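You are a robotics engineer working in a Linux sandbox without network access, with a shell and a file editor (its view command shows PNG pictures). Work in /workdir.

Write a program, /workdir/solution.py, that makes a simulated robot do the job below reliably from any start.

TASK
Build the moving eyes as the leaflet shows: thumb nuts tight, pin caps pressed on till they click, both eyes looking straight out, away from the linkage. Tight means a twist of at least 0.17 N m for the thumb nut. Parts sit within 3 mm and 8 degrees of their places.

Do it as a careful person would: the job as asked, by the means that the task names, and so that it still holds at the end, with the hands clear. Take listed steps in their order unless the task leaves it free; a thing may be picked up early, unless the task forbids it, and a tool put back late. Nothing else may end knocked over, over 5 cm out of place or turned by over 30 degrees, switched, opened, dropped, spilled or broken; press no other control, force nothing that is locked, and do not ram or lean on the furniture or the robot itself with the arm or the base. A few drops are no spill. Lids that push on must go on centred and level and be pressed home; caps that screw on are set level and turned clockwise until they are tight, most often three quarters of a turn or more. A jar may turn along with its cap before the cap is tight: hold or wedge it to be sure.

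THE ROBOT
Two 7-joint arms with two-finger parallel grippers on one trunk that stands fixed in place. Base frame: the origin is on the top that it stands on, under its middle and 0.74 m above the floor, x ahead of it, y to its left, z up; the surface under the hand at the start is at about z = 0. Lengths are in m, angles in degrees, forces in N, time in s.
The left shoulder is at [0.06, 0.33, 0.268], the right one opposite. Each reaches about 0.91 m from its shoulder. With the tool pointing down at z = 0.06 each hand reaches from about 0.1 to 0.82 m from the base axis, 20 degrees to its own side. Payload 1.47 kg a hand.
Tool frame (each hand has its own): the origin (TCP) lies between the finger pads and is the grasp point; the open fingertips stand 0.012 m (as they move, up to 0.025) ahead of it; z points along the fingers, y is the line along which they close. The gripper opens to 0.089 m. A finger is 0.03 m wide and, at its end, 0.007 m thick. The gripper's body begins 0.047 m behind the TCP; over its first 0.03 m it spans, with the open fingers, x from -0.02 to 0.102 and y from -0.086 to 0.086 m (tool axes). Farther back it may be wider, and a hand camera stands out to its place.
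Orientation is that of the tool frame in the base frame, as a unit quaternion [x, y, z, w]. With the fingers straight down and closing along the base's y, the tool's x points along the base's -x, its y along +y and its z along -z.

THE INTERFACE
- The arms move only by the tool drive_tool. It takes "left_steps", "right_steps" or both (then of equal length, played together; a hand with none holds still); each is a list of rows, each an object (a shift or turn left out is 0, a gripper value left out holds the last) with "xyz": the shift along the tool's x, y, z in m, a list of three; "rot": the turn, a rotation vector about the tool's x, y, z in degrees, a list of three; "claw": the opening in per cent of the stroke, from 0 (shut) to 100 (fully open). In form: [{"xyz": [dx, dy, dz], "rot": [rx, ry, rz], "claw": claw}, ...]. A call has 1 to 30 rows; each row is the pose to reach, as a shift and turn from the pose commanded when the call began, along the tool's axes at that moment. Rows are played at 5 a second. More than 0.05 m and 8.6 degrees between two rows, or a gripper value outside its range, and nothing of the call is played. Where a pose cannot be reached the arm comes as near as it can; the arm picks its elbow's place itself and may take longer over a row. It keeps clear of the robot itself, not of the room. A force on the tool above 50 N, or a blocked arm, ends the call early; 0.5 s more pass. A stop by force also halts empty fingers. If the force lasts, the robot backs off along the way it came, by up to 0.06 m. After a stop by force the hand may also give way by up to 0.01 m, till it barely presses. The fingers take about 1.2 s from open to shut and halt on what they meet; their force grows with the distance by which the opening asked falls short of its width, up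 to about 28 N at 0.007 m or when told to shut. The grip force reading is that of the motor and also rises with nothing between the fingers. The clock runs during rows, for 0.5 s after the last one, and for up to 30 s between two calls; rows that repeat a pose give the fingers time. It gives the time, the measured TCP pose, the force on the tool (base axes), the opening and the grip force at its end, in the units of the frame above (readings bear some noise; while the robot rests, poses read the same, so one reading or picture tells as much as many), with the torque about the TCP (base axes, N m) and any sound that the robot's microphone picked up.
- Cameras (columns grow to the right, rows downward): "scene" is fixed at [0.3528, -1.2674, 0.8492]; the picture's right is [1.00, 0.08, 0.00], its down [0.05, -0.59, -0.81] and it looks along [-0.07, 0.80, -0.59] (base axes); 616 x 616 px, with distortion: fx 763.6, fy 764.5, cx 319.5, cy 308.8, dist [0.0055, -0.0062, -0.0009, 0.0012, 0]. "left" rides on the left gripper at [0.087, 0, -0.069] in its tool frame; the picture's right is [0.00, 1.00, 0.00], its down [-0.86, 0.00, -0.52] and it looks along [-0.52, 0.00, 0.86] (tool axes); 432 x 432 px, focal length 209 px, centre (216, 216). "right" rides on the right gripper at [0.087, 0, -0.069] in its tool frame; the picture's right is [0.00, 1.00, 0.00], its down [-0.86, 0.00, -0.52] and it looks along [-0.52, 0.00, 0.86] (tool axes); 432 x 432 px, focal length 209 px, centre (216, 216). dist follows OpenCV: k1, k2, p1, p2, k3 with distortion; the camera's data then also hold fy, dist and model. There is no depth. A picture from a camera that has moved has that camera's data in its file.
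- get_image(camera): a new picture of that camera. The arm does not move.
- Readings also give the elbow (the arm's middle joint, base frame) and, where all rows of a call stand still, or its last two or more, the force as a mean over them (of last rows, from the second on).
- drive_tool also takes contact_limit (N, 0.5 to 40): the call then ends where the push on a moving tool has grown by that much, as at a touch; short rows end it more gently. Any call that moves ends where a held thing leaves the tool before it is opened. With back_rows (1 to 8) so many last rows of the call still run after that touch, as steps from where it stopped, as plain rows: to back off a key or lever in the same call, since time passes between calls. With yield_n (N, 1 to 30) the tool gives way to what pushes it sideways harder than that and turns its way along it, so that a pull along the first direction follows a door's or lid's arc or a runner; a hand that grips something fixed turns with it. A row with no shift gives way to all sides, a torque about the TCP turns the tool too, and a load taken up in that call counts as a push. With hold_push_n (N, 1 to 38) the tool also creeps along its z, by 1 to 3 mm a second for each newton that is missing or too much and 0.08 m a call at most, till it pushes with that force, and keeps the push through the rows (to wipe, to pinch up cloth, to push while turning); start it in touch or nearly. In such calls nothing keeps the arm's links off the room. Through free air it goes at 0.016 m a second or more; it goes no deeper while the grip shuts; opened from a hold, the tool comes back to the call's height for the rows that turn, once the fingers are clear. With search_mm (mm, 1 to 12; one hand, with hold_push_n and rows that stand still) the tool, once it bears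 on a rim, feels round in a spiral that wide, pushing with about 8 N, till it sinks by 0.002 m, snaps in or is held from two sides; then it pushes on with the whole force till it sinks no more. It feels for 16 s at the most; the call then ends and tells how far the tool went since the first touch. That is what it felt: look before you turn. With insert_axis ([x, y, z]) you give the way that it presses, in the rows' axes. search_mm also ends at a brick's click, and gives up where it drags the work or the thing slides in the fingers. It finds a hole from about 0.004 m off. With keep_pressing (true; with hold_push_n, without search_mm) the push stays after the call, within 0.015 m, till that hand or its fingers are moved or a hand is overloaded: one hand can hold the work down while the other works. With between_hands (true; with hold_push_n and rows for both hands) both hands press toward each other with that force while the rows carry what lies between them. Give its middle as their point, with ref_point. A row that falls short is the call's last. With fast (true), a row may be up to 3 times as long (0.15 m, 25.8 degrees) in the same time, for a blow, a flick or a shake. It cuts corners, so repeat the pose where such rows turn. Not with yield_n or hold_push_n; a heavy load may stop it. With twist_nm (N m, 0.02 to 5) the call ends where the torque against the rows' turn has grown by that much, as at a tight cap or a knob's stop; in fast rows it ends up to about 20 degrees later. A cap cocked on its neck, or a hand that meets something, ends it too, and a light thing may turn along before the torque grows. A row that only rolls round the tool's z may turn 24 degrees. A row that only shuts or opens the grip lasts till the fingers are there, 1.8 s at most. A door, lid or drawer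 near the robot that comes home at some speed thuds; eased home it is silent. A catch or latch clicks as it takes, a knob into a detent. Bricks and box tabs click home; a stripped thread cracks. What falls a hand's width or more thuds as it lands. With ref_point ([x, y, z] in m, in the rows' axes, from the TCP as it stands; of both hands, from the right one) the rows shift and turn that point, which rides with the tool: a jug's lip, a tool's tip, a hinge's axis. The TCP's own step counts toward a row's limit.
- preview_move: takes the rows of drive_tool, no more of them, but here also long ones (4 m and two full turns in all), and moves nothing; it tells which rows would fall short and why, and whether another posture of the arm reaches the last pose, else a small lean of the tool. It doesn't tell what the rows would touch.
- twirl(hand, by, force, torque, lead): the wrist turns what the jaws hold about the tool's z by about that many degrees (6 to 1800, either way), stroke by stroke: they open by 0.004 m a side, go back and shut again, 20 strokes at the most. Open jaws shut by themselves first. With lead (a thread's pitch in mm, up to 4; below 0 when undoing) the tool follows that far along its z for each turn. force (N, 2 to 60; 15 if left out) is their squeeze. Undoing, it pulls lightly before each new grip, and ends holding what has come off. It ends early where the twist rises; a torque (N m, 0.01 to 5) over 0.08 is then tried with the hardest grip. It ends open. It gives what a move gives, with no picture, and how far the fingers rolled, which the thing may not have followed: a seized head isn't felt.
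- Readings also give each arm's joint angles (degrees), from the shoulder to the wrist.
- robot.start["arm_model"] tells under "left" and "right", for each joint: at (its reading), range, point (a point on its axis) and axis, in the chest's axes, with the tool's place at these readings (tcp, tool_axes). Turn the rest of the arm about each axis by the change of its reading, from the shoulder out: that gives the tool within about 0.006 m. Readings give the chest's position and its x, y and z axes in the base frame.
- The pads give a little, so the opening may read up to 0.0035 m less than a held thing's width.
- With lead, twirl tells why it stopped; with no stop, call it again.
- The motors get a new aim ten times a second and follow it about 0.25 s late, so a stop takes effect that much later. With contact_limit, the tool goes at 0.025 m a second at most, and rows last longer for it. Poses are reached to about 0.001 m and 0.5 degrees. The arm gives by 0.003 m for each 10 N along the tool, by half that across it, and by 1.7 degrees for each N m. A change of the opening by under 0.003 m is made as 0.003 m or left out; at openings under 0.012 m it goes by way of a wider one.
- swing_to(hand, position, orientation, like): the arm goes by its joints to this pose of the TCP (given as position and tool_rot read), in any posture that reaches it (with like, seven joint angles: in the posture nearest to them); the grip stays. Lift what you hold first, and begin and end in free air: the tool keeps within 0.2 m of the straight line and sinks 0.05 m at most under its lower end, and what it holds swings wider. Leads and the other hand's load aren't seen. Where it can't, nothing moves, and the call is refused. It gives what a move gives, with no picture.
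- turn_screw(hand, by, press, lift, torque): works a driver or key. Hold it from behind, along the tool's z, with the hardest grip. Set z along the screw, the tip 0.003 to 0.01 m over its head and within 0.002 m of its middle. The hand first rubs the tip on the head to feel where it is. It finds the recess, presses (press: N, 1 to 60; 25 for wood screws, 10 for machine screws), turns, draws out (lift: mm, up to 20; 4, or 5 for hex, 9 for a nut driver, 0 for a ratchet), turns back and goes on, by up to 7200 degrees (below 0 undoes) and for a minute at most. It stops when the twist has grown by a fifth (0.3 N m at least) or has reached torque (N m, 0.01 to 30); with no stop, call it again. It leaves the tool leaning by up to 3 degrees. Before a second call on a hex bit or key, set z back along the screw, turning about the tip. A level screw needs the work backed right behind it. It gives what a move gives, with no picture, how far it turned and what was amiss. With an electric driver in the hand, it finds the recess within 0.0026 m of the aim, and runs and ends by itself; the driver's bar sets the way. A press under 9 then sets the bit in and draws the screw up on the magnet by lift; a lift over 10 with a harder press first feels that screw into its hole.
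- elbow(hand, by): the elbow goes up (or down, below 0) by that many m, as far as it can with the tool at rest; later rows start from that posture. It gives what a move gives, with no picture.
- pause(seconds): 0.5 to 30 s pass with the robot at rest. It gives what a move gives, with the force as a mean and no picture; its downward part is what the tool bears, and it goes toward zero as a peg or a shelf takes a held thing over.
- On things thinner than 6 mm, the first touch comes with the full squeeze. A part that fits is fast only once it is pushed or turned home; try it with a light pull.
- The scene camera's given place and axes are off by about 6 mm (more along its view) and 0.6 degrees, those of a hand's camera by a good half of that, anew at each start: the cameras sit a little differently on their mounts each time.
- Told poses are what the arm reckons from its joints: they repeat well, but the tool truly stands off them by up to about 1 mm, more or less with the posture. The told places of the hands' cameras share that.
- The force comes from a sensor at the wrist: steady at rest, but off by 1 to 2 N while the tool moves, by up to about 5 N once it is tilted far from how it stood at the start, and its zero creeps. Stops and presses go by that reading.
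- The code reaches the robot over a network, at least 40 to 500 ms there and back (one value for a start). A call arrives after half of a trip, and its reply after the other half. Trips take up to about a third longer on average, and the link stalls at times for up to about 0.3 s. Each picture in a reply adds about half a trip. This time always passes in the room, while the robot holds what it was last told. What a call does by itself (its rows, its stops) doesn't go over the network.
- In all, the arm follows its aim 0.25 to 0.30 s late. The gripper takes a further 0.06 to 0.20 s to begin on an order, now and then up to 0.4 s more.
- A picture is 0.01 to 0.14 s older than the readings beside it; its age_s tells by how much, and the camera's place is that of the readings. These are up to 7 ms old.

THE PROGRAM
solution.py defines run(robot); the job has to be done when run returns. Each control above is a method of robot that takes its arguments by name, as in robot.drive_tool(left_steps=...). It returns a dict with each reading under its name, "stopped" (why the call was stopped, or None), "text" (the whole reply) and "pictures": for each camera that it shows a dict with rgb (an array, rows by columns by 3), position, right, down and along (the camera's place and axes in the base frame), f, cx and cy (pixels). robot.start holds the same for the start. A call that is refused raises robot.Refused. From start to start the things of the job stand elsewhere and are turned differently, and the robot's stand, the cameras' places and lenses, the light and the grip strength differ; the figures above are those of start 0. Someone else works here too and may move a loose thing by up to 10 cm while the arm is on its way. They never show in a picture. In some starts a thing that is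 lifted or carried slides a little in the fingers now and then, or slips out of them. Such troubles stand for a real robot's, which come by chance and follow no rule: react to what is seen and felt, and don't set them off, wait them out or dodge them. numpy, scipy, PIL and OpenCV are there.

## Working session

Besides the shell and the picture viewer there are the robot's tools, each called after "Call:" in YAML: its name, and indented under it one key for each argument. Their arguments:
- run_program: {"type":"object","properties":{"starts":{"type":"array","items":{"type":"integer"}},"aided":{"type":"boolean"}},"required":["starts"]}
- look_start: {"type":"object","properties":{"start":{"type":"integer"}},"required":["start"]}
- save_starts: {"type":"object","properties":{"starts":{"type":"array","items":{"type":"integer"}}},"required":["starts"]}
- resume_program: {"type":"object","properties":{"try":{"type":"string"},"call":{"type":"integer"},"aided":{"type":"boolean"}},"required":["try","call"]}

Start 0 reads:
t: 0.0
left_position: [0.3901, -0.0343, 0.3371]
left_tool_rot: [0.0, 1.0, 0.0, 0.0]
left_ft_force: [0.0, 0.0, 0.0]
left_torque: [0.0, 0.0, 0.0]
left_grip_width: 0.0887
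left_gripper_force: 0.0
left_joint angles: [17.9, 2.9, 30.9, 96.0, -1.5, 81.5, -131.1]
left_elbow: [0.1091, 0.2861, 0.5581]
right_position: [0.4266, -0.5081, 0.308]
right_tool_rot: [0.0, 1.0, 0.0, 0.0]
right_ft_force: [0.0, 0.0, 0.0]
right_torque: [0.0, 0.0, 0.0]
right_grip_width: 0.0887
right_gripper_force: 0.1
right_joint angles: [-63.8, -16.9, 33.0, 118.1, 9.4, 76.4, 145.8]
right_elbow: [0.067, -0.2792, 0.5611]
chest position: [-0.0, -0.0, 0.2678]
chest axes: [[1.0, -0.0002, 0.0], [0.0002, 1.0, 0.0], [0.0, 0.0, 1.0]]
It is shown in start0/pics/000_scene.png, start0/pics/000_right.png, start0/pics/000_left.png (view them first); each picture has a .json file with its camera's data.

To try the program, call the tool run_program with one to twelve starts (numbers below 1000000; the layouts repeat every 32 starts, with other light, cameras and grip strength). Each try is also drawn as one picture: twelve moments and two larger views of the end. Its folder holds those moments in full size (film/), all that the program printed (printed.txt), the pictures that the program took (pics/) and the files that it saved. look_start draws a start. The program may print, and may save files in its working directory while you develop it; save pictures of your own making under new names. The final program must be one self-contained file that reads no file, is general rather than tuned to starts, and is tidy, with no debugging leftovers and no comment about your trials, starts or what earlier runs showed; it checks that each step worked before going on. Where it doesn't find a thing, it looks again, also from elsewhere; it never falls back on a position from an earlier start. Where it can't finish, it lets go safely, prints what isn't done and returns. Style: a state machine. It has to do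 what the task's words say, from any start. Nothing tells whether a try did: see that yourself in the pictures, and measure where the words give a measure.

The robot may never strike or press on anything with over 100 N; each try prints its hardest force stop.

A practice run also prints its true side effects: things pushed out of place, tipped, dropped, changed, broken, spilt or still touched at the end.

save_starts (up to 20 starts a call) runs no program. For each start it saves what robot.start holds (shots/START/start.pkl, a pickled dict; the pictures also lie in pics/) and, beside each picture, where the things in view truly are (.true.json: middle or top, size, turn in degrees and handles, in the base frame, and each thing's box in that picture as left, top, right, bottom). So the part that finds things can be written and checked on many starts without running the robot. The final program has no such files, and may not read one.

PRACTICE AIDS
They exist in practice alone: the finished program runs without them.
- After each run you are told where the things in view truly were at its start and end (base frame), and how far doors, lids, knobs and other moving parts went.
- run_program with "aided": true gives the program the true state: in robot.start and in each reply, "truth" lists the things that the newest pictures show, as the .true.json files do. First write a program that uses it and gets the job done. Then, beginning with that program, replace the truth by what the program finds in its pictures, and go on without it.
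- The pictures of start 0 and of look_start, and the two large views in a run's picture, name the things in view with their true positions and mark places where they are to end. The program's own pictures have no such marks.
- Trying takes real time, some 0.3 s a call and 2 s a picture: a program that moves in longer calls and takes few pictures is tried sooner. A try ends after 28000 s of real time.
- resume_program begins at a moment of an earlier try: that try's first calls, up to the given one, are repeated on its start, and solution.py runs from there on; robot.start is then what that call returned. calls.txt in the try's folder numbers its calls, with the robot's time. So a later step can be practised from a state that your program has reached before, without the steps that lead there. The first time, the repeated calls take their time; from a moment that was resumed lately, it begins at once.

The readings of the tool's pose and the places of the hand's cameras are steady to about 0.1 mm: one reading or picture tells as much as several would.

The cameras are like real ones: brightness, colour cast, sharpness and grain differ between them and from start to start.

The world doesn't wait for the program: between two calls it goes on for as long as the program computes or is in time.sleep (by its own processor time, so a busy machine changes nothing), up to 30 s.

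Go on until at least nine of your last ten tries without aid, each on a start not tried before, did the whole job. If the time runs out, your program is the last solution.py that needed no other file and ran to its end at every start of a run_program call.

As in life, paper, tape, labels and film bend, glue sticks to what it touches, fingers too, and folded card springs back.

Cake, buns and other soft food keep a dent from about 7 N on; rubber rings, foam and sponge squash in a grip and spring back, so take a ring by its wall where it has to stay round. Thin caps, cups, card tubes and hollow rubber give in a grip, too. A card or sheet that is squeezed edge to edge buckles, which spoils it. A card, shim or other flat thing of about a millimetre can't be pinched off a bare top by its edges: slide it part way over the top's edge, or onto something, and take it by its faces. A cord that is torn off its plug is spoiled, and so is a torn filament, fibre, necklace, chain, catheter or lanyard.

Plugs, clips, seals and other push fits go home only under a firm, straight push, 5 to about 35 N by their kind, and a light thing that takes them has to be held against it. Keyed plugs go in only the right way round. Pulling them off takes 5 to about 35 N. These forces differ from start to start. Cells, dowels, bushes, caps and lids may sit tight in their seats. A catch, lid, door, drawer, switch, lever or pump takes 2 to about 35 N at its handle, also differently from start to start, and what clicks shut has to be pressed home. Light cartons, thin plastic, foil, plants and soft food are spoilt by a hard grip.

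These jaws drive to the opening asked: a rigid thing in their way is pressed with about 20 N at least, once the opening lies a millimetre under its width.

```bash
cd /workdir; ls -laR . | head -50; for f in start0/pics/*.json; do echo $f; cat $f; echo; done; nproc; free -g; python3 -V
```

```text
.:
total 16
drwxr-xr-x  4 agent agent 4096 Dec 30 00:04 .
drwxr-xr-x 22 root  root  4096 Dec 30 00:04 ..
drwxr-xr-x  2 agent agent 4096 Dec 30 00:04 pics
drwxr-xr-x  3 agent agent 4096 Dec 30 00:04 start0

./pics:
total 8
drwxr-xr-x 2 agent agent 4096 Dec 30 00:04 .
drwxr-xr-x 4 agent agent 4096 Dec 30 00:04 ..

./start0:
total 12
drwxr-xr-x 3 agent agent 4096 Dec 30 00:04 .
drwxr-xr-x 4 agent agent 4096 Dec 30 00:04 ..
drwxr-xr-x 2 agent agent 4096 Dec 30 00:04 pics

./start0/pics:
total 1080
drwxr-xr-x 2 agent agent   4096 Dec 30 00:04 .
drwxr-xr-x 3 agent agent   4096 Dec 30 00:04 ..
-rw-r--r-- 1 agent agent    195 Jan  1  1970 000_left.json
-rw-r--r-- 1 agent agent 249096 Jan  1  1970 000_left.png
-rw-r--r-- 1 agent agent    194 Jan  1  1970 000_right.json
-rw-r--r-- 1 agent agent 252644 Jan  1  1970 000_right.png
-rw-r--r-- 1 agent agent    276 Jan  1  1970 000_scene.json
-rw-r--r-- 1 agent agent 577813 Jan  1  1970 000_scene.png
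start0/pics/000_left.json
{"position": [0.3033, -0.0343, 0.4067], "right": [0.002, 1.0, 0.0016], "down": [0.8565, -0.0024, 0.5162], "along": [0.5162, 0.0003, -0.8565], "f": 209.0, "cx": 216.0, "cy": 216.0, "age_s": 0.035}
start0/pics/000_right.json
{"position": [0.3405, -0.5093, 0.3779], "right": [0.001, 1.0, 0.002], "down": [0.8568, -0.0019, 0.5156], "along": [0.5156, 0.0012, -0.8568], "f": 209.0, "cx": 216.0, "cy": 216.0, "age_s": 0.035}
start0/pics/000_scene.json
{"position": [0.3528, -1.2674, 0.8492], "right": [0.9967, 0.0817, 0.0], "down": [0.0483, -0.5885, -0.8071], "along": [-0.066, 0.8044, -0.5905], "f": 763.6, "cx": 319.5, "cy": 308.8, "fy": 764.5, "dist": [0.0055, -0.0062, -0.0009, 0.0012, 0], "model": "radial", "age_s": 0.056}
2
               total        used        free      shared  buff/cache   available
Mem:               3           0           3           0           0           3
Swap:              0           0           0
Python 3.13.15
```

View /workdir/start0/pics/000_scene.png

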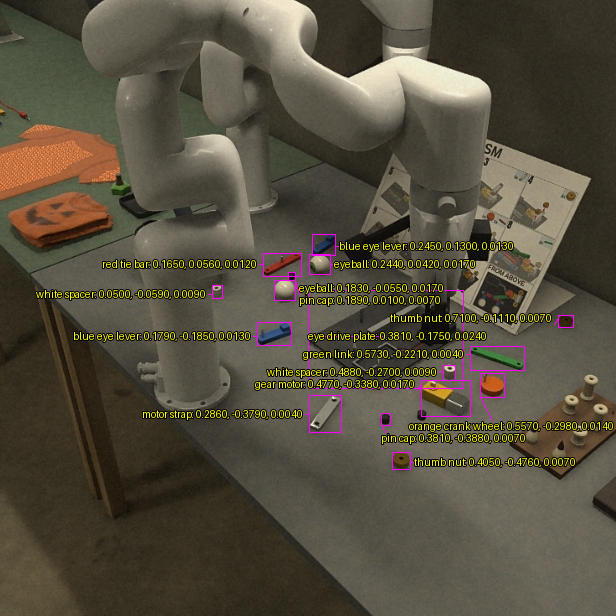

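View /workdir/start0/pics/000_right.png

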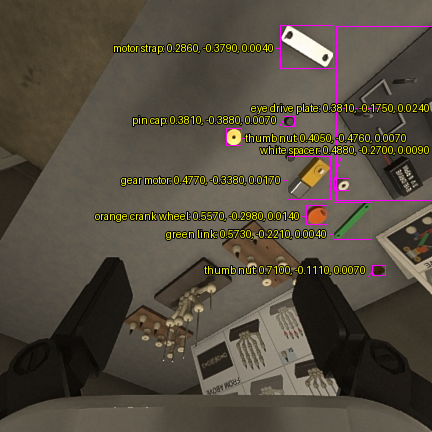

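View /workdir/start0/pics/000_left.png

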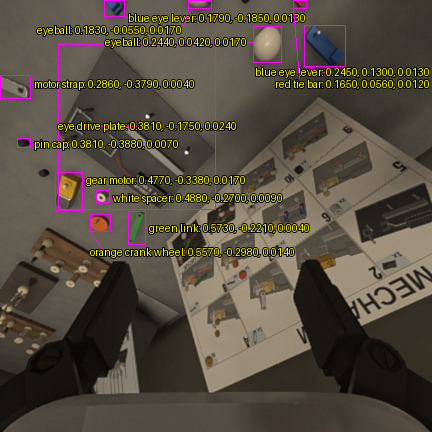

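Call:
save_starts:
  starts: [0,1,2,3,4,5,6,7,8,9,10,11,12,13,14,15]

```text
shots/0: start.pkl, pics/000_scene.true.json, pics/000_right.true.json, pics/000_left.true.json
shots/1: start.pkl, pics/000_scene.true.json, pics/000_right.true.json, pics/000_left.true.json
shots/2: start.pkl, pics/000_scene.true.json, pics/000_right.true.json, pics/000_left.true.json
shots/3: start.pkl, pics/000_scene.true.json, pics/000_right.true.json, pics/000_left.true.json
shots/4: start.pkl, pics/000_scene.true.json, pics/000_right.true.json, pics/000_left.true.json
shots/5: start.pkl, pics/000_scene.true.json, pics/000_right.true.json, pics/000_left.true.json
shots/6: start.pkl, pics/000_scene.true.json, pics/000_right.true.json, pics/000_left.true.json
shots/7: start.pkl, pics/000_scene.true.json, pics/000_right.true.json, pics/000_left.true.json
shots/8: start.pkl, pics/000_scene.true.json, pics/000_right.true.json, pics/000_left.true.json
shots/9: start.pkl, pics/000_scene.true.json, pics/000_right.true.json, pics/000_left.true.json
shots/10: start.pkl, pics/000_scene.true.json, pics/000_right.true.json, pics/000_left.true.json
shots/11: start.pkl, pics/000_scene.true.json, pics/000_right.true.json, pics/000_left.true.json
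shots/12: start.pkl, pics/000_scene.true.json, pics/000_right.true.json, pics/000_left.true.json
shots/13: start.pkl, pics/000_scene.true.json, pics/000_right.true.json, pics/000_left.true.json
shots/14: start.pkl, pics/000_scene.true.json, pics/000_right.true.json, pics/000_left.true.json
shots/15: start.pkl, pics/000_scene.true.json, pics/000_right.true.json, pics/000_left.true.json
```

Call:
look_start:
  start: 1

```text
t: 0.0
left_position: [0.4594, 0.0581, 0.2198]
left_tool_rot: [0.0, 1.0, 0.0, 0.0]
left_ft_force: [0.0, 0.0, 0.0]
left_torque: [0.0, 0.0, 0.0]
left_grip_width: 0.0889
left_gripper_force: 0.1
left_joint angles: [22.6, 3.1, 11.9, 114.8, -0.7, 62.2, -145.2]
left_elbow: [0.118, 0.2939, 0.5581]
right_position: [0.3805, -0.2638, 0.3421]
right_tool_rot: [0.0, 1.0, 0.001, 0.0]
right_ft_force: [0.0, 0.0, 0.0]
right_torque: [0.0, 0.0, 0.0]
right_grip_width: 0.0889
right_gripper_force: 0.1
right_joint angles: [62.8, -38.9, -35.3, 124.5, -21.2, 88.8, -145.6]
right_elbow: [0.0181, -0.478, 0.5232]
chest position: [0.0001, 0.0002, 0.2679]
chest axes: [[1.0, -0.0002, 0.0], [0.0002, 1.0, 0.0], [0.0, 0.0, 1.0]]
pictures: runs/002_start1/pics/000_scene.png, runs/002_start1/pics/000_right.png, runs/002_start1/pics/000_left.png
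```

```bash
cd /workdir; ls -R shots/0 runs; cat shots/0/pics/000_scene.true.json; echo; python3 -c "
import pickle
s=pickle.load(open('shots/0/start.pkl','rb'))
for k,v in s.items():
    if k=='pictures':
        for c,p in v.items(): print(c,{a:(b if a!='rgb' else b.shape) for a,b in p.items()})
    else: print(k,':',v)
"; pip list 2>/dev/null
```

```text
runs:
002_start1

runs/002_start1:
pics

runs/002_start1/pics:
000_left.json
000_left.png
000_right.json
000_right.png
000_scene.json
000_scene.png

shots/0:
pics
start.pkl

shots/0/pics:
000_left.json
000_left.png
000_left.true.json
000_right.json
000_right.png
000_right.true.json
000_scene.json
000_scene.png
000_scene.true.json
{"time_s": 0.0, "things": [{"name": "eye drive plate", "centre": [0.381, -0.175, 0.024], "size": [0.225, 0.173, 0.047], "yaw": -135.0, "tilt": 0, "foot_top_z": [0.0, 0.047], "box": [308, 290, 463, 388]}, {"name": "white spacer", "centre": [0.488, -0.27, 0.009], "size": [0.018, 0.018, 0.018], "yaw": -58.0, "tilt": 0, "foot_top_z": [0.0, 0.018], "box": [443, 365, 455, 380]}, {"name": "blue eye lever", "centre": [0.179, -0.185, 0.013], "size": [0.063, 0.018, 0.026], "yaw": -145.0, "tilt": 0, "foot_top_z": [0.0, 0.026], "box": [257, 322, 291, 345]}, {"name": "eyeball", "centre": [0.183, -0.055, 0.017], "size": [0.04, 0.04, 0.034], "yaw": 155.0, "tilt": 0, "foot_top_z": [0.0, 0.034], "box": [274, 280, 295, 300]}, {"name": "white spacer", "centre": [0.05, -0.059, 0.009], "size": [0.018, 0.018, 0.018], "yaw": -84.0, "tilt": 0, "foot_top_z": [0.0, 0.018], "box": [212, 285, 222, 298]}, {"name": "blue eye lever", "centre": [0.245, 0.13, 0.013], "size": [0.063, 0.018, 0.026], "yaw": -125.0, "tilt": 0, "foot_top_z": [0.0, 0.026], "box": [312, 234, 335, 255]}, {"name": "eyeball", "centre": [0.244, 0.042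, 0.017], "size": [0.04, 0.04, 0.034], "yaw": -54.0, "tilt": 0, "foot_top_z": [0.0, 0.034], "box": [309, 254, 330, 274]}, {"name": "gear motor", "centre": [0.477, -0.338, 0.017], "size": [0.076, 0.028, 0.033], "yaw": -33.0, "tilt": 0, "foot_top_z": [0.0, 0.033], "box": [421, 380, 470, 416]}, {"name": "motor strap", "centre": [0.286, -0.379, 0.004], "size": [0.078, 0.018, 0.008], "yaw": -114.0, "tilt": 0, "foot_top_z": [0.0, 0.008], "box": [309, 395, 341, 432]}, {"name": "orange crank wheel", "centre": [0.557, -0.298, 0.014], "size": [0.038, 0.038, 0.028], "yaw": -108.0, "tilt": 0, "foot_top_z": [0.0, 0.028], "box": [480, 373, 504, 397]}, {"name": "red tie bar", "centre": [0.165, 0.056, 0.012], "size": [0.096, 0.016, 0.024], "yaw": 49.0, "tilt": 0, "foot_top_z": [0.0, 0.024], "box": [263, 253, 301, 276]}, {"name": "green link", "centre": [0.573, -0.221, 0.004], "size": [0.093, 0.014, 0.008], "yaw": -27.0, "tilt": 0, "foot_top_z": [0.0, 0.008], "box": [470, 346, 524, 370]}, {"name": "thumb nut", "centre": [0.405, -0.476, 0.007], "size": [0.025, 0.025, 0.013], "yaw": 68.0, "tilt": 0, "foot_top_z": [0.0, 0.013], "box": [392, 452, 410, 469]}, {"name": "thumb nut", "centre": [0.71, -0.111, 0.007], "size": [0.025, 0.025, 0.013], "yaw": 164.0, "tilt": 0, "foot_top_z": [0.0, 0.013], "box": [558, 315, 573, 327]}, {"name": "pin cap", "centre": [0.189, 0.01, 0.007], "size": [0.014, 0.014, 0.013], "yaw": 54.0, "tilt": 0, "foot_top_z": [0.0, 0.013], "box": [288, 272, 295, 280]}, {"name": "pin cap", "centre": [0.381, -0.388, 0.007], "size": [0.014, 0.014, 0.013], "yaw": -23.0, "tilt": 0, "foot_top_z": [0.0, 0.013], "box": [381, 413, 390, 425]}]}
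stopped : None
text : t: 0.0
left_position: [0.3901, -0.0343, 0.3371]
left_tool_rot: [0.0, 1.0, 0.0, 0.0]
left_ft_force: [0.0, 0.0, 0.0]
left_torque: [0.0, 0.0, 0.0]
left_grip_width: 0.0887
left_gripper_force: 0.0
left_joint angles: [17.9, 2.9, 30.9, 96.0, -1.5, 81.5, -131.1]
left_elbow: [0.1091, 0.2861, 0.5581]
right_position: [0.4266, -0.5081, 0.308]
right_tool_rot: [0.0, 1.0, 0.0, 0.0]
right_ft_force: [0.0, 0.0, 0.0]
right_torque: [0.0, 0.0, 0.0]
right_grip_width: 0.0887
right_gripper_force: 0.1
right_joint angles: [-63.8, -16.9, 33.0, 118.1, 9.4, 76.4, 145.8]
right_elbow: [0.067, -0.2792, 0.5611]
chest position: [-0.0, -0.0, 0.2678]
chest axes: [[1.0, -0.0002, 0.0], [0.0002, 1.0, 0.0], [0.0, 0.0, 1.0]]
t : 0.0
left_position : [0.3901, -0.0343, 0.3371]
left_tool_rot : [0.0, 1.0, 0.0, 0.0]
left_ft_force : [0.0, 0.0, 0.0]
left_torque : [0.0, 0.0, 0.0]
left_grip_width : 0.0887
left_gripper_force : 0.0
left_joint angles : [17.9, 2.9, 30.9, 96.0, -1.5, 81.5, -131.1]
left_elbow : [0.1091, 0.2861, 0.5581]
right_position : [0.4266, -0.5081, 0.308]
right_tool_rot : [0.0, 1.0, 0.0, 0.0]
right_ft_force : [0.0, 0.0, 0.0]
right_torque : [0.0, 0.0, 0.0]
right_grip_width : 0.0887
right_gripper_force : 0.1
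right_joint angles : [-63.8, -16.9, 33.0, 118.1, 9.4, 76.4, 145.8]
right_elbow : [0.067, -0.2792, 0.5611]
chest position : [-0.0, -0.0, 0.2678]
chest axes : [[1.0, -0.0002, 0.0], [0.0002, 1.0, 0.0], [0.0, 0.0, 1.0]]
scene {'position': array([ 0.3528, -1.2674,  0.8492]), 'right': array([0.9967, 0.0817, 0.    ]), 'down': array([ 0.0483, -0.5885, -0.8071]), 'along': array([-0.066 ,  0.8044, -0.5905]), 'f': 763.6, 'cx': 319.5, 'cy': 308.8, 'fy': 764.5, 'dist': array([ 0.0055, -0.0062, -0.0009,  0.0012,  0.    ]), 'model': 'radial', 'age_s': 0.056, 'rgb': (616, 616, 3)}
right {'position': array([ 0.3405, -0.5093,  0.3779]), 'right': array([0.001, 1.   , 0.002]), 'down': array([ 0.8568, -0.0019,  0.5156]), 'along': array([ 0.5156,  0.0012, -0.8568]), 'f': 209.0, 'cx': 216.0, 'cy': 216.0, 'age_s': 0.035, 'rgb': (432, 432, 3)}
left {'position': array([ 0.3033, -0.0343,  0.4067]), 'right': array([0.002 , 1.    , 0.0016]), 'down': array([ 0.8565, -0.0024,  0.5162]), 'along': array([ 5.162e-01,  3.000e-04, -8.565e-01]), 'f': 209.0, 'cx': 216.0, 'cy': 216.0, 'age_s': 0.035, 'rgb': (432, 432, 3)}
arm_model : {'left': {'at': [17.88, 2.9, 30.9, 96.05, -1.52, 81.48, -131.06], 'range': [[-175.0, 175.0], [-116.0, 118.0], [-175.0, 175.0], [-3.0, 181.0], [-175.0, 175.0], [-95.0, 178.0], [-175.0, 175.0]], 'point': [[0.06, 0.33, 0.0], [0.06, 0.33, 0.0], [0.0741, 0.3254, 0.2927], [0.1087, 0.286, 0.2904], [0.3401, 0.0232, 0.3162], [0.3401, 0.0232, 0.3162], [0.39, -0.0341, 0.2192]], 'axis': [[0.0, 0.0, -1.0], [0.307, 0.9517, 0.0], [-0.0482, 0.0155, -0.9987], [0.7515, 0.6592, -0.026], [-0.6493, 0.746, 0.1484], [0.7543, 0.6565, 0.0002], [-0.0001, -0.0003, 1.0]], 'slides': [False, False, False, False, False, False, False], 'tcp': [0.39, -0.0341, 0.0694], 'tool_axes': [[-1.0, 0.0005, -0.0001], [0.0005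, 1.0, 0.0003], [0.0001, 0.0003, -1.0]]}, 'right': {'at': [-63.76, -16.9, 32.98, 118.07, 9.36, 76.45, 145.84], 'range': [[-175.0, 175.0], [-116.0, 118.0], [-175.0, 175.0], [-3.0, 181.0], [-175.0, 175.0], [-95.0, 178.0], [-175.0, 175.0]], 'point': [[0.06, -0.33, 0.0], [0.06, -0.33, 0.0], [0.0224, -0.2536, 0.2804], [0.0666, -0.2788, 0.2932], [0.3641, -0.4653, 0.287], [0.3641, -0.4653, 0.287], [0.4269, -0.5079, 0.1899]], 'axis': [[0.0, 0.0, 1.0], [0.897, 0.4421, 0.0], [-0.1285, 0.2607, 0.9568], [0.5222, 0.838, -0.1582], [0.8044, -0.5456, -0.2352], [0.5613, 0.8276, -0.0002], [-0.0008, 0.0003, -1.0]], 'slides': [False, False, False, False, False, False, False], 'tcp': [0.4268, -0.5079, 0.0401], 'tool_axes': [[-1.0, -0.0003, 0.0008], [-0.0003, 1.0, 0.0003], [-0.0008, 0.0003, -1.0]]}}
```

View /workdir/runs/002_start1/pics/000_scene.png

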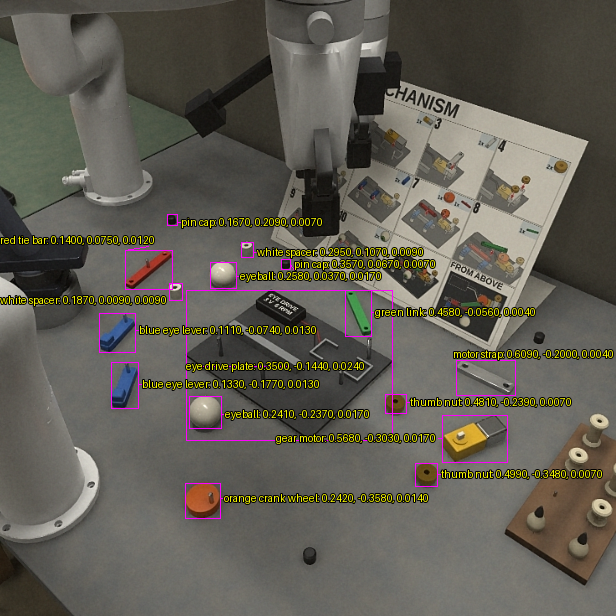

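```bash
cd /workdir; mkdir -p tmp; cat > tile.py <<'EOF'
import sys, cv2, numpy as np
def tile(ims, cols, scale=1.0):
    ims=[cv2.resize(i,None,fx=scale,fy=scale,interpolation=cv2.INTER_CUBIC if scale>1 else cv2.INTER_AREA) if scale!=1 else i for i in ims]
    h=max(i.shape[0] for i in ims); w=max(i.shape[1] for i in ims)
    rows=(len(ims)+cols-1)//cols
    o=np.zeros((rows*h,cols*w,3),np.uint8)
    for k,i in enumerate(ims):
        o[k//cols*h:k//cols*h+i.shape[0],k%cols*w:k%cols*w+i.shape[1]]=i
    return o
if __name__=='__main__':
    out=sys.argv[1]; cols=int(sys.argv[2]); sc=float(sys.argv[3])
    cv2.imwrite(out,tile([cv2.imread(f) for f in sys.argv[4:]],cols,sc))
EOF
python3 tile.py tmp/a.png 3 1 shots/{2,3,4,5,6,7}/pics/000_scene.png; python3 tile.py tmp/b.png 3 1 shots/{8,9,10,11,12,13}/pics/000_scene.png; python3 -c "import cv2,scipy,numpy,PIL; print(cv2.__version__,scipy.__version__,numpy.__version__,PIL.__version__)"; which gcc g++; lscpu | head -20
```

```text
4.12.0 1.16.1 2.3.5 12.3.0which: no gcc in (/usr/local/sbin:/usr/local/bin:/usr/sbin:/usr/bin:/sbin:/bin)
which: no g++ in (/usr/local/sbin:/usr/local/bin:/usr/sbin:/usr/bin:/sbin:/bin)
bash: lscpu: command not found
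```

View /workdir/tmp/a.png

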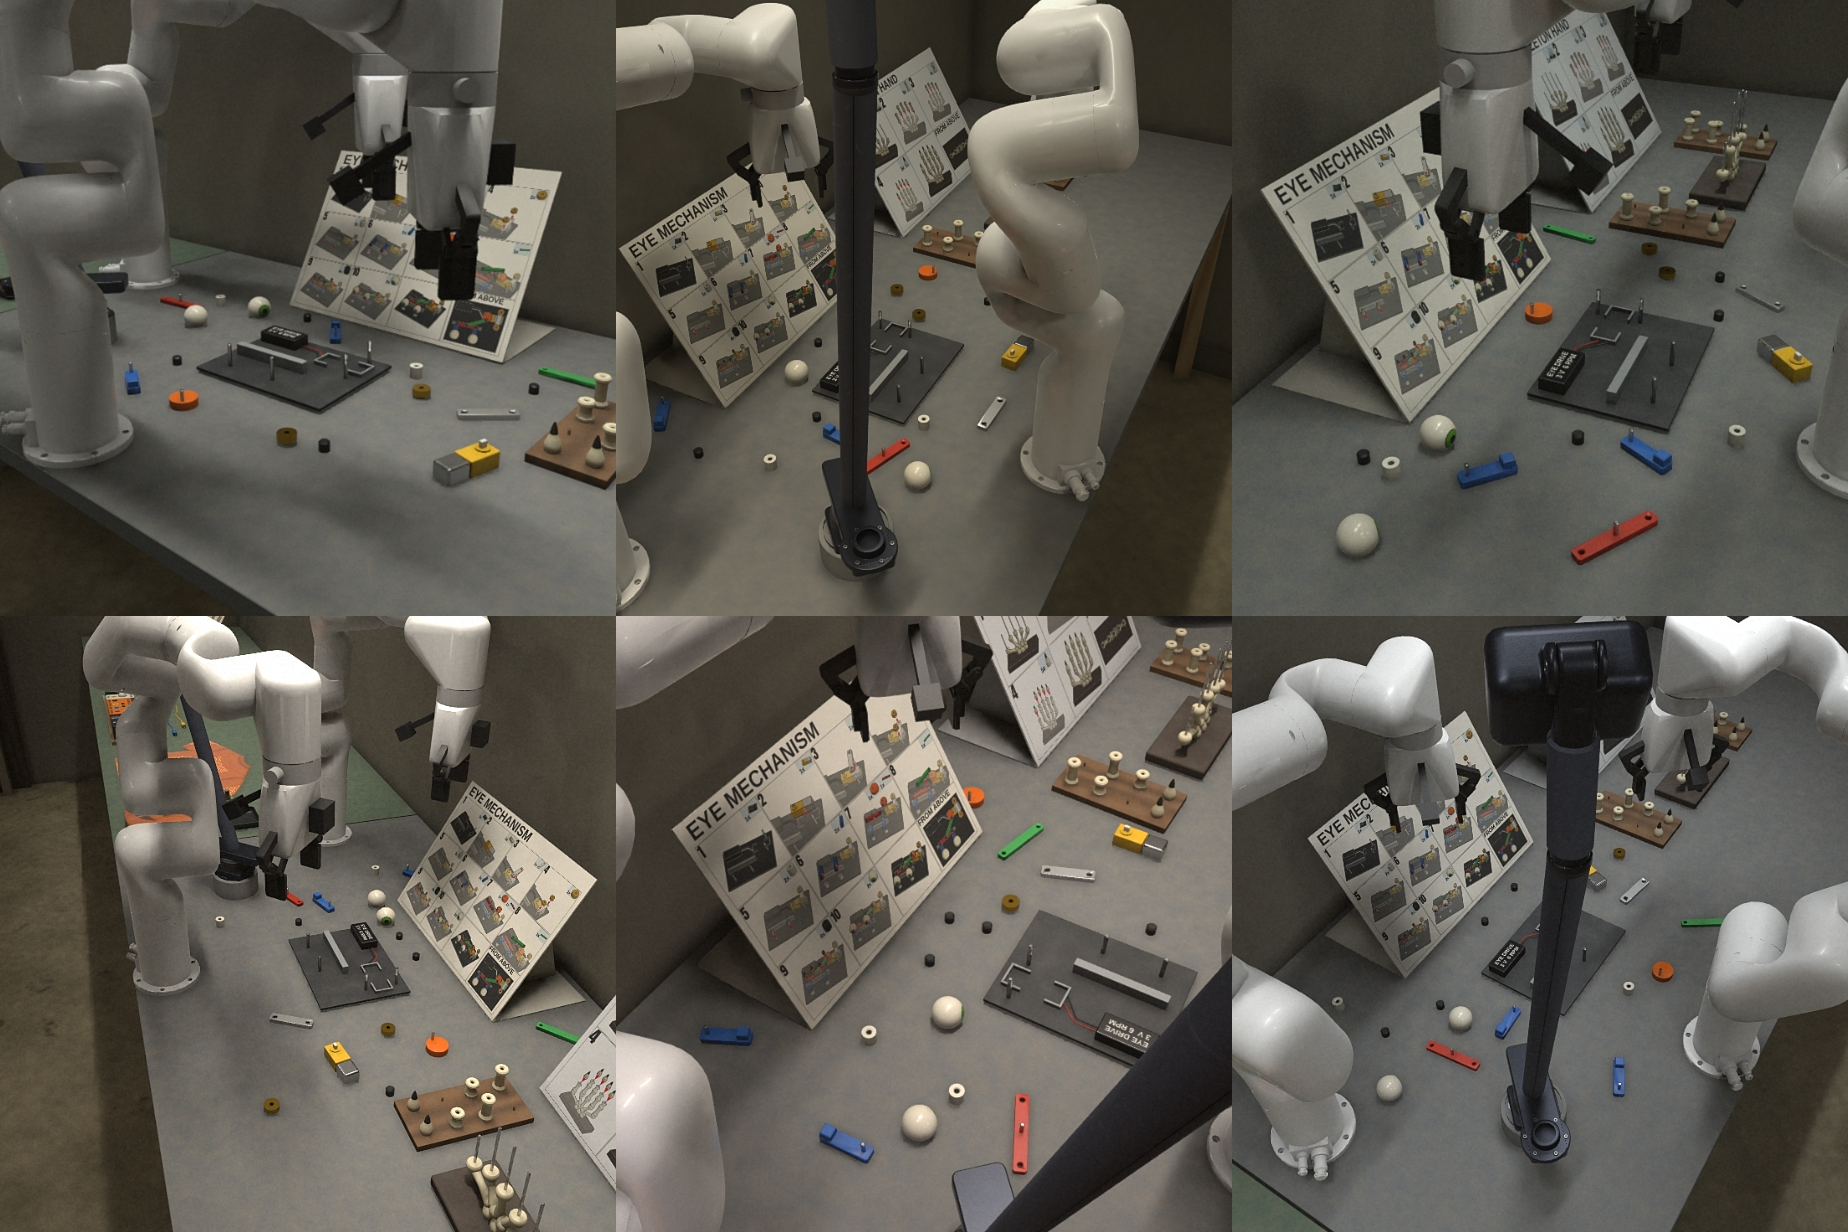

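View /workdir/tmp/b.png

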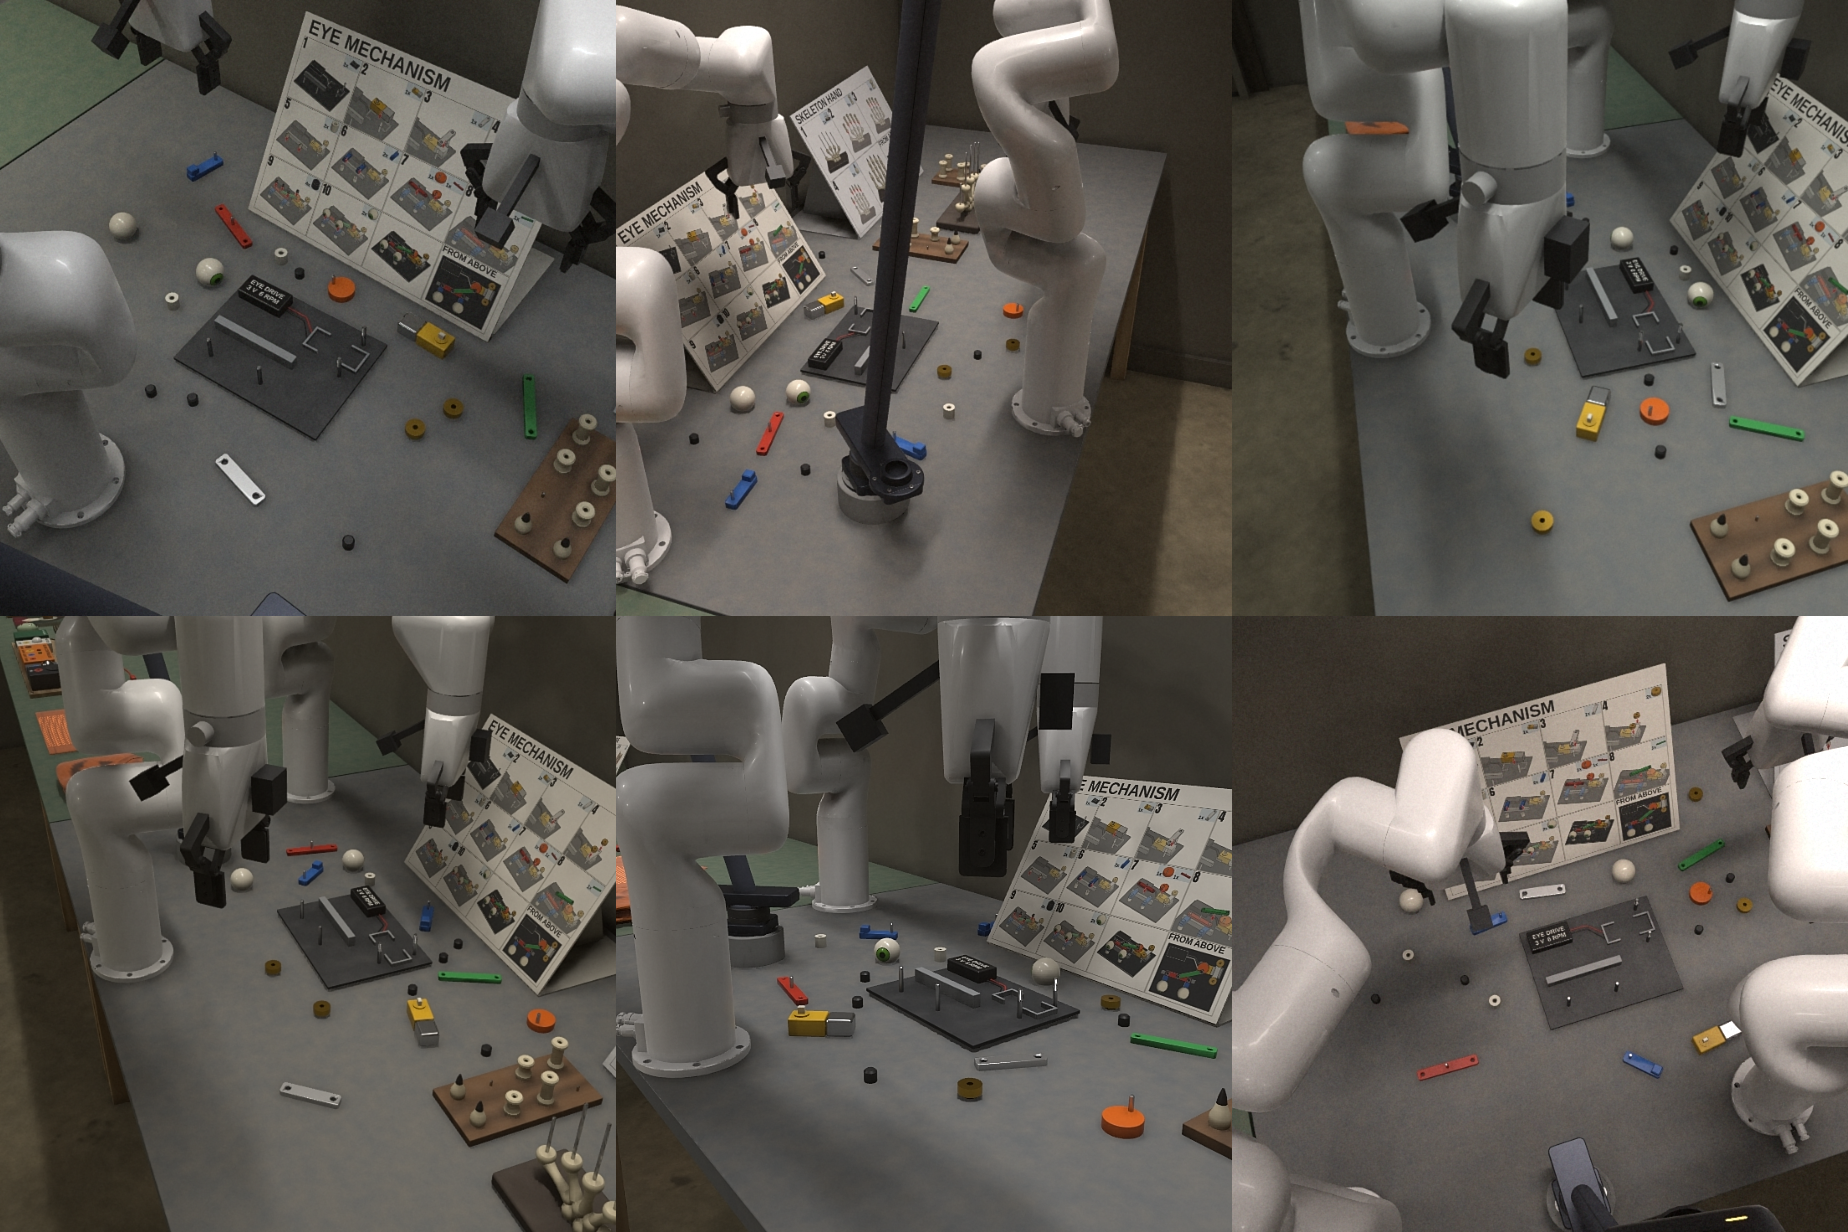

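Call:
save_starts:
  starts: [16,17,18,19,20,21,22,23,24,25,26,27,28,29,30,31]

```text
shots/16: start.pkl, pics/000_scene.true.json, pics/000_right.true.json, pics/000_left.true.json
shots/17: start.pkl, pics/000_scene.true.json, pics/000_right.true.json, pics/000_left.true.json
shots/18: start.pkl, pics/000_scene.true.json, pics/000_right.true.json, pics/000_left.true.json
shots/19: start.pkl, pics/000_scene.true.json, pics/000_right.true.json, pics/000_left.true.json
shots/20: start.pkl, pics/000_scene.true.json, pics/000_right.true.json, pics/000_left.true.json
shots/21: start.pkl, pics/000_scene.true.json, pics/000_right.true.json, pics/000_left.true.json
shots/22: start.pkl, pics/000_scene.true.json, pics/000_right.true.json, pics/000_left.true.json
shots/23: start.pkl, pics/000_scene.true.json, pics/000_right.true.json, pics/000_left.true.json
shots/24: start.pkl, pics/000_scene.true.json, pics/000_right.true.json, pics/000_left.true.json
shots/25: start.pkl, pics/000_scene.true.json, pics/000_right.true.json, pics/000_left.true.json
shots/26: start.pkl, pics/000_scene.true.json, pics/000_right.true.json, pics/000_left.true.json
shots/27: start.pkl, pics/000_scene.true.json, pics/000_right.true.json, pics/000_left.true.json
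shots/28: start.pkl, pics/000_scene.true.json, pics/000_right.true.json, pics/000_left.true.json
shots/29: start.pkl, pics/000_scene.true.json, pics/000_right.true.json, pics/000_left.true.json
shots/30: start.pkl, pics/000_scene.true.json, pics/000_right.true.json, pics/000_left.true.json
shots/31: start.pkl, pics/000_scene.true.json, pics/000_right.true.json, pics/000_left.true.json
```

```bash
cd /workdir; cat > truth.py <<'EOF'
import json,glob,numpy as np
def truth(s):
    T=[]
    for c in ('scene','left','right'):
        for t in json.load(open(f'/workdir/shots/{s}/pics/000_{c}.true.json'))['things']:
            if not any(u['name']==t['name'] and np.hypot(u['centre'][0]-t['centre'][0],u['centre'][1]-t['centre'][1])<0.003 for u in T): T.append(t)
    return T
EOF
python3 -c "
from truth import *
import collections,pickle
for s in range(32):
    T=truth(s)
    c=collections.Counter(t['name'] for t in T)
    p=[t for t in T if t['name']=='eye drive plate'][0]
    st=pickle.load(open(f'shots/{s}/start.pkl','rb'))
    print(s,len(T),p['centre'],p['yaw'],p['size'],c['pin cap'],st['left_position'],st['right_position'])
al=collections.defaultdict(list)
for s in range(32):
    for t in truth(s): al[t['name']].append(t['centre']+t['size']+[t['tilt']])
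for k,v in al.items():
    v=np.array(v); print(k,len(v),v.min(0),v.max(0))
"
```

```text
0 16 [0.381, -0.175, 0.024] -135.0 [0.225, 0.173, 0.047] 2 [0.3901, -0.0343, 0.3371] [0.4266, -0.5081, 0.308]
1 16 [0.35, -0.144, 0.024] -45.0 [0.225, 0.173, 0.047] 2 [0.4594, 0.0581, 0.2198] [0.3805, -0.2638, 0.3421]
2 16 [0.327, -0.149, 0.024] -42.0 [0.225, 0.173, 0.047] 2 [0.4544, -0.0884, 0.2572] [0.4503, -0.4816, 0.2442]
3 16 [0.35, -0.144, 0.024] -45.0 [0.225, 0.173, 0.047] 2 [0.4625, -0.0205, 0.306] [0.3967, -0.4464, 0.3064]
4 16 [0.346, 0.251, 0.024] -90.0 [0.225, 0.173, 0.047] 2 [0.4095, 0.4807, 0.2694] [0.3901, 0.0334, 0.3283]
5 16 [0.35, -0.144, 0.024] -45.0 [0.225, 0.173, 0.047] 2 [0.4618, 0.0293, 0.3364] [0.3824, -0.3953, 0.3453]
6 16 [0.321, -0.221, 0.024] 48.0 [0.225, 0.173, 0.047] 2 [0.4628, -0.0186, 0.3505] [0.387, -0.5108, 0.3473]
7 16 [0.315, -0.109, 0.024] -45.0 [0.225, 0.173, 0.047] 2 [0.3838, 0.0799, 0.3068] [0.3527, -0.2997, 0.3235]
8 16 [0.354, 0.248, 0.024] -86.0 [0.225, 0.173, 0.047] 3 [0.447, 0.4683, 0.3048] [0.4627, 0.0004, 0.2925]
9 16 [0.35, -0.144, 0.024] -45.0 [0.225, 0.173, 0.047] 2 [0.4627, -0.0031, 0.2594] [0.4058, -0.4959, 0.2699]
10 16 [0.351, -0.144, 0.024] -47.0 [0.225, 0.173, 0.047] 4 [0.4618, -0.0296, 0.2874] [0.3933, -0.4855, 0.2867]
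11 16 [0.35, -0.144, 0.024] -45.0 [0.225, 0.173, 0.047] 3 [0.4591, -0.0585, 0.2197] [0.3611, -0.5292, 0.3343]
12 16 [0.35, -0.144, 0.024] -45.0 [0.225, 0.173, 0.047] 2 [0.4589, -0.0563, 0.2201] [0.397, -0.5103, 0.2733]
13 16 [0.346, -0.149, 0.024] -90.0 [0.225, 0.173, 0.047] 2 [0.3903, 0.0315, 0.3331] [0.4473, -0.4244, 0.2961]
14 16 [0.375, -0.164, 0.024] 138.0 [0.225, 0.173, 0.047] 2 [0.4628, 0.0015, 0.301] [0.3844, -0.4266, 0.3213]
15 16 [0.296, 0.301, 0.024] -90.0 [0.225, 0.173, 0.047] 3 [0.0681, 0.7306, 0.3236] [0.3896, 0.038, 0.2813]
16 16 [0.272, -0.274, 0.024] -134.0 [0.225, 0.173, 0.047] 2 [0.3909, -0.0336, 0.2785] [0.3922, -0.4617, 0.3088]
17 16 [0.35, -0.144, 0.024] -45.0 [0.225, 0.173, 0.047] 2 [0.4621, -0.0275, 0.2805] [0.3995, -0.3931, 0.3137]
18 16 [0.35, -0.144, 0.024] -45.0 [0.225, 0.173, 0.047] 2 [0.4625, -0.0214, 0.2544] [0.3428, -0.5119, 0.3492]
19 16 [0.35, -0.144, 0.024] -45.0 [0.225, 0.173, 0.047] 2 [0.4624, 0.0163, 0.2591] [0.4358, -0.4695, 0.2999]
20 16 [0.182, -0.131, 0.024] -104.0 [0.225, 0.173, 0.047] 2 [0.3885, -0.0476, 0.2936] [0.4616, -0.4438, 0.2509]
21 16 [0.338, -0.14, 0.024] -43.0 [0.225, 0.173, 0.047] 2 [0.4623, -0.0169, 0.2957] [0.4017, -0.4233, 0.271]
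22 16 [0.327, -0.132, 0.024] -48.0 [0.225, 0.173, 0.047] 3 [0.4909, 0.004, 0.3435] [0.4341, -0.464, 0.3151]
23 16 [0.296, -0.233, 0.024] 48.0 [0.225, 0.173, 0.047] 2 [0.4609, -0.0391, 0.2207] [0.353, -0.4177, 0.3251]
24 16 [0.324, -0.235, 0.024] -130.0 [0.225, 0.173, 0.047] 2 [0.4627, -0.0062, 0.2595] [0.3427, -0.4095, 0.3462]
25 16 [0.337, -0.129, 0.024] -44.0 [0.225, 0.173, 0.047] 2 [0.384, 0.0753, 0.3143] [0.3646, -0.2845, 0.3328]
26 16 [0.296, -0.199, 0.024] -90.0 [0.225, 0.173, 0.047] 2 [0.4629, -0.013, 0.2797] [0.4065, -0.4959, 0.2829]
27 16 [0.349, -0.124, 0.024] -48.0 [0.225, 0.173, 0.047] 2 [0.5024, 0.043, 0.2728] [0.4429, -0.4131, 0.2729]
28 16 [0.328, -0.209, 0.024] -46.0 [0.225, 0.173, 0.047] 2 [0.3872, 0.0586, 0.3314] [0.398, -0.3235, 0.2951]
29 16 [0.277, 0.099, 0.024] -179.0 [0.225, 0.173, 0.047] 2 [0.3503, 0.175, 0.3258] [0.3755, -0.1095, 0.337]
30 16 [0.346, -0.142, 0.024] -46.0 [0.225, 0.173, 0.047] 3 [0.463, -0.0064, 0.3446] [0.3952, -0.5046, 0.2994]
31 16 [0.35, -0.144, 0.024] -45.0 [0.225, 0.173, 0.047] 2 [0.462, -0.0204, 0.3304] [0.4031, -0.3898, 0.3265]
eye drive plate 32 [ 0.182 -0.274  0.024  0.225  0.173  0.047  0.   ] [0.381 0.301 0.024 0.225 0.173 0.047 0.   ]
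white spacer 62 [ 0.05  -0.282  0.009  0.018  0.018  0.018  0.   ] [0.51  0.538 0.009 0.018 0.018 0.018 0.   ]
blue eye lever 61 [ 0.039 -0.317  0.013  0.063  0.018  0.026  0.   ] [0.564 0.59  0.013 0.063 0.018 0.026 0.   ]
eyeball 64 [ 0.091 -0.289  0.017  0.04   0.04   0.034  0.   ] [0.541 0.635 0.017 0.04  0.04  0.034 0.   ]
gear motor 31 [ 0.163 -0.454  0.017  0.076  0.028  0.033  0.   ] [0.699 0.178 0.017 0.076 0.028 0.033 0.   ]
motor strap 32 [ 0.176 -0.491  0.004  0.078  0.018  0.008  0.   ] [0.674 0.227 0.004 0.078 0.018 0.008 0.   ]
orange crank wheel 32 [ 0.176 -0.49   0.014  0.038  0.038  0.028  0.   ] [0.709 0.249 0.014 0.038 0.038 0.028 0.   ]
red tie bar 31 [ 0.084 -0.159  0.012  0.096  0.016  0.024  0.   ] [0.541 0.577 0.012 0.096 0.016 0.024 0.   ]
green link 32 [ 0.186 -0.485  0.004  0.093  0.014  0.008  0.   ] [0.765 0.141 0.004 0.093 0.014 0.008 0.   ]
thumb nut 64 [ 0.223 -0.521  0.007  0.025  0.025  0.013  0.   ] [0.71  0.072 0.007 0.025 0.025 0.013 0.   ]
pin cap 71 [ 0.093 -0.388  0.007  0.014  0.014  0.013  0.   ] [0.682 0.543 0.007 0.014 0.014 0.013 0.   ]
```

```bash
cd /workdir; python3 -c "
import pickle,numpy as np
s=pickle.load(open('shots/0/start.pkl','rb'))
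def ray(p,u,v): 
    d=p['along']+p['right']*(u-p['cx'])/p['f']+p['down']*(v-p['cy'])/p['f']; return np.array(p['position']),d/np.linalg.norm(d)
def onz(p,u,v,z=0):
    o,d=ray(p,u,v); return o+d*(z-o[2])/d[2]
L=s['pictures']['left'];S=s['pictures']['scene']
print(onz(L,340,97),onz(L,168,232),onz(S,517,335))
def tri(rs):
    A=sum(np.eye(3)-np.outer(d,d) for o,d in rs); b=sum((np.eye(3)-np.outer(d,d))@o for o,d in rs); return np.linalg.solve(A,b)
print(tri([ray(L,210,392),ray(S,590,178)]))
"
```

```text
[0.31381345 0.17620989 0.        ] [ 0.59255046 -0.14851977  0.        ] [ 6.18534640e-01 -1.61120204e-01 -1.11022302e-16]
[ 0.71817312 -0.04576512  0.26162151]
```

```bash
cd /workdir; cat > lib0.py <<'EOF'
import numpy as np, pickle, json
from scipy.spatial.transform import Rotation as Rot
def unit(v): v=np.asarray(v,float); return v/np.linalg.norm(v)
def Rz(a): return Rot.from_euler('z',a,degrees=True).as_matrix()
DOWN=np.diag([-1.,1,-1])
CAMP=np.array([0.087,0,-0.069])
CAMR=np.array([[0,1,0],unit([-0.857,0,-0.516]),unit([-0.516,0,0.857])]).T
class B:
    def __init__(s,robot):
        s.r=robot; s.last=robot.start
    def pose(s,h):
        return np.array(s.last[h+'_position']),Rot.from_quat(s.last[h+'_tool_rot']).as_matrix()
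    def move(s,h,p,R,claw=None,step=0.04,**kw):
        for it in range(5):
            p0,R0=s.pose(h)
            d=R0.T@(np.asarray(p)-p0); rv=Rot.from_matrix(R0.T@R).as_rotvec(degrees=True)
            n=int(max(1,np.ceil(np.linalg.norm(d)/step),np.ceil(np.linalg.norm(rv)/8)))
            rows=[dict(xyz=list(map(float,d*k/n)),rot=list(map(float,rv*k/n))) for k in range(1,min(n,30)+1)]
            if claw is not None:
                for r in rows: r['claw']=claw
            s.last=s.r.drive_tool(**{h+'_steps':rows},**kw)
            if n<=30 or s.last['stopped']: break
        return s.last
    def cam_to(s,h,c,along,down):
        along=unit(along); down=unit(down-along*(np.dot(down,along))); right=np.cross(down,along)
        R=np.array([right,down,along]).T@CAMR.T
        return s.move(h,c-R@CAMP,R)
EOF
cat lib0.py > solution.py; cat >> solution.py <<'EOF'
def run(robot):
    b=B(robot)
    A=np.array([0.314,0.176,0]);Bq=np.array([0.612,-0.157,0]);C=np.array([0.718,-0.046,0.262])
    u=Bq-A; v=C-Bq; n=unit(np.cross(u,v))
    print(n)
    for fv,fu in [(0.62,0.14),(0.62,0.38),(0.62,0.62),(0.62,0.86),(0.36,0.86),(0.36,0.62),(0.36,0.38),(0.36,0.14),(0.12,0.14),(0.12,0.38),(0.12,0.62),(0.12,0.86)]:
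        c=A+u*fu+v*fv+n*0.15
        r=b.cam_to('left',c,-n,-unit(v)) if False else b.cam_to('left',c,-n,unit(v))
        print(r['text']); print(r.keys(), r['pictures'].keys())
        r=robot.get_image(camera='left')
EOF
```

```text
(no output)
```

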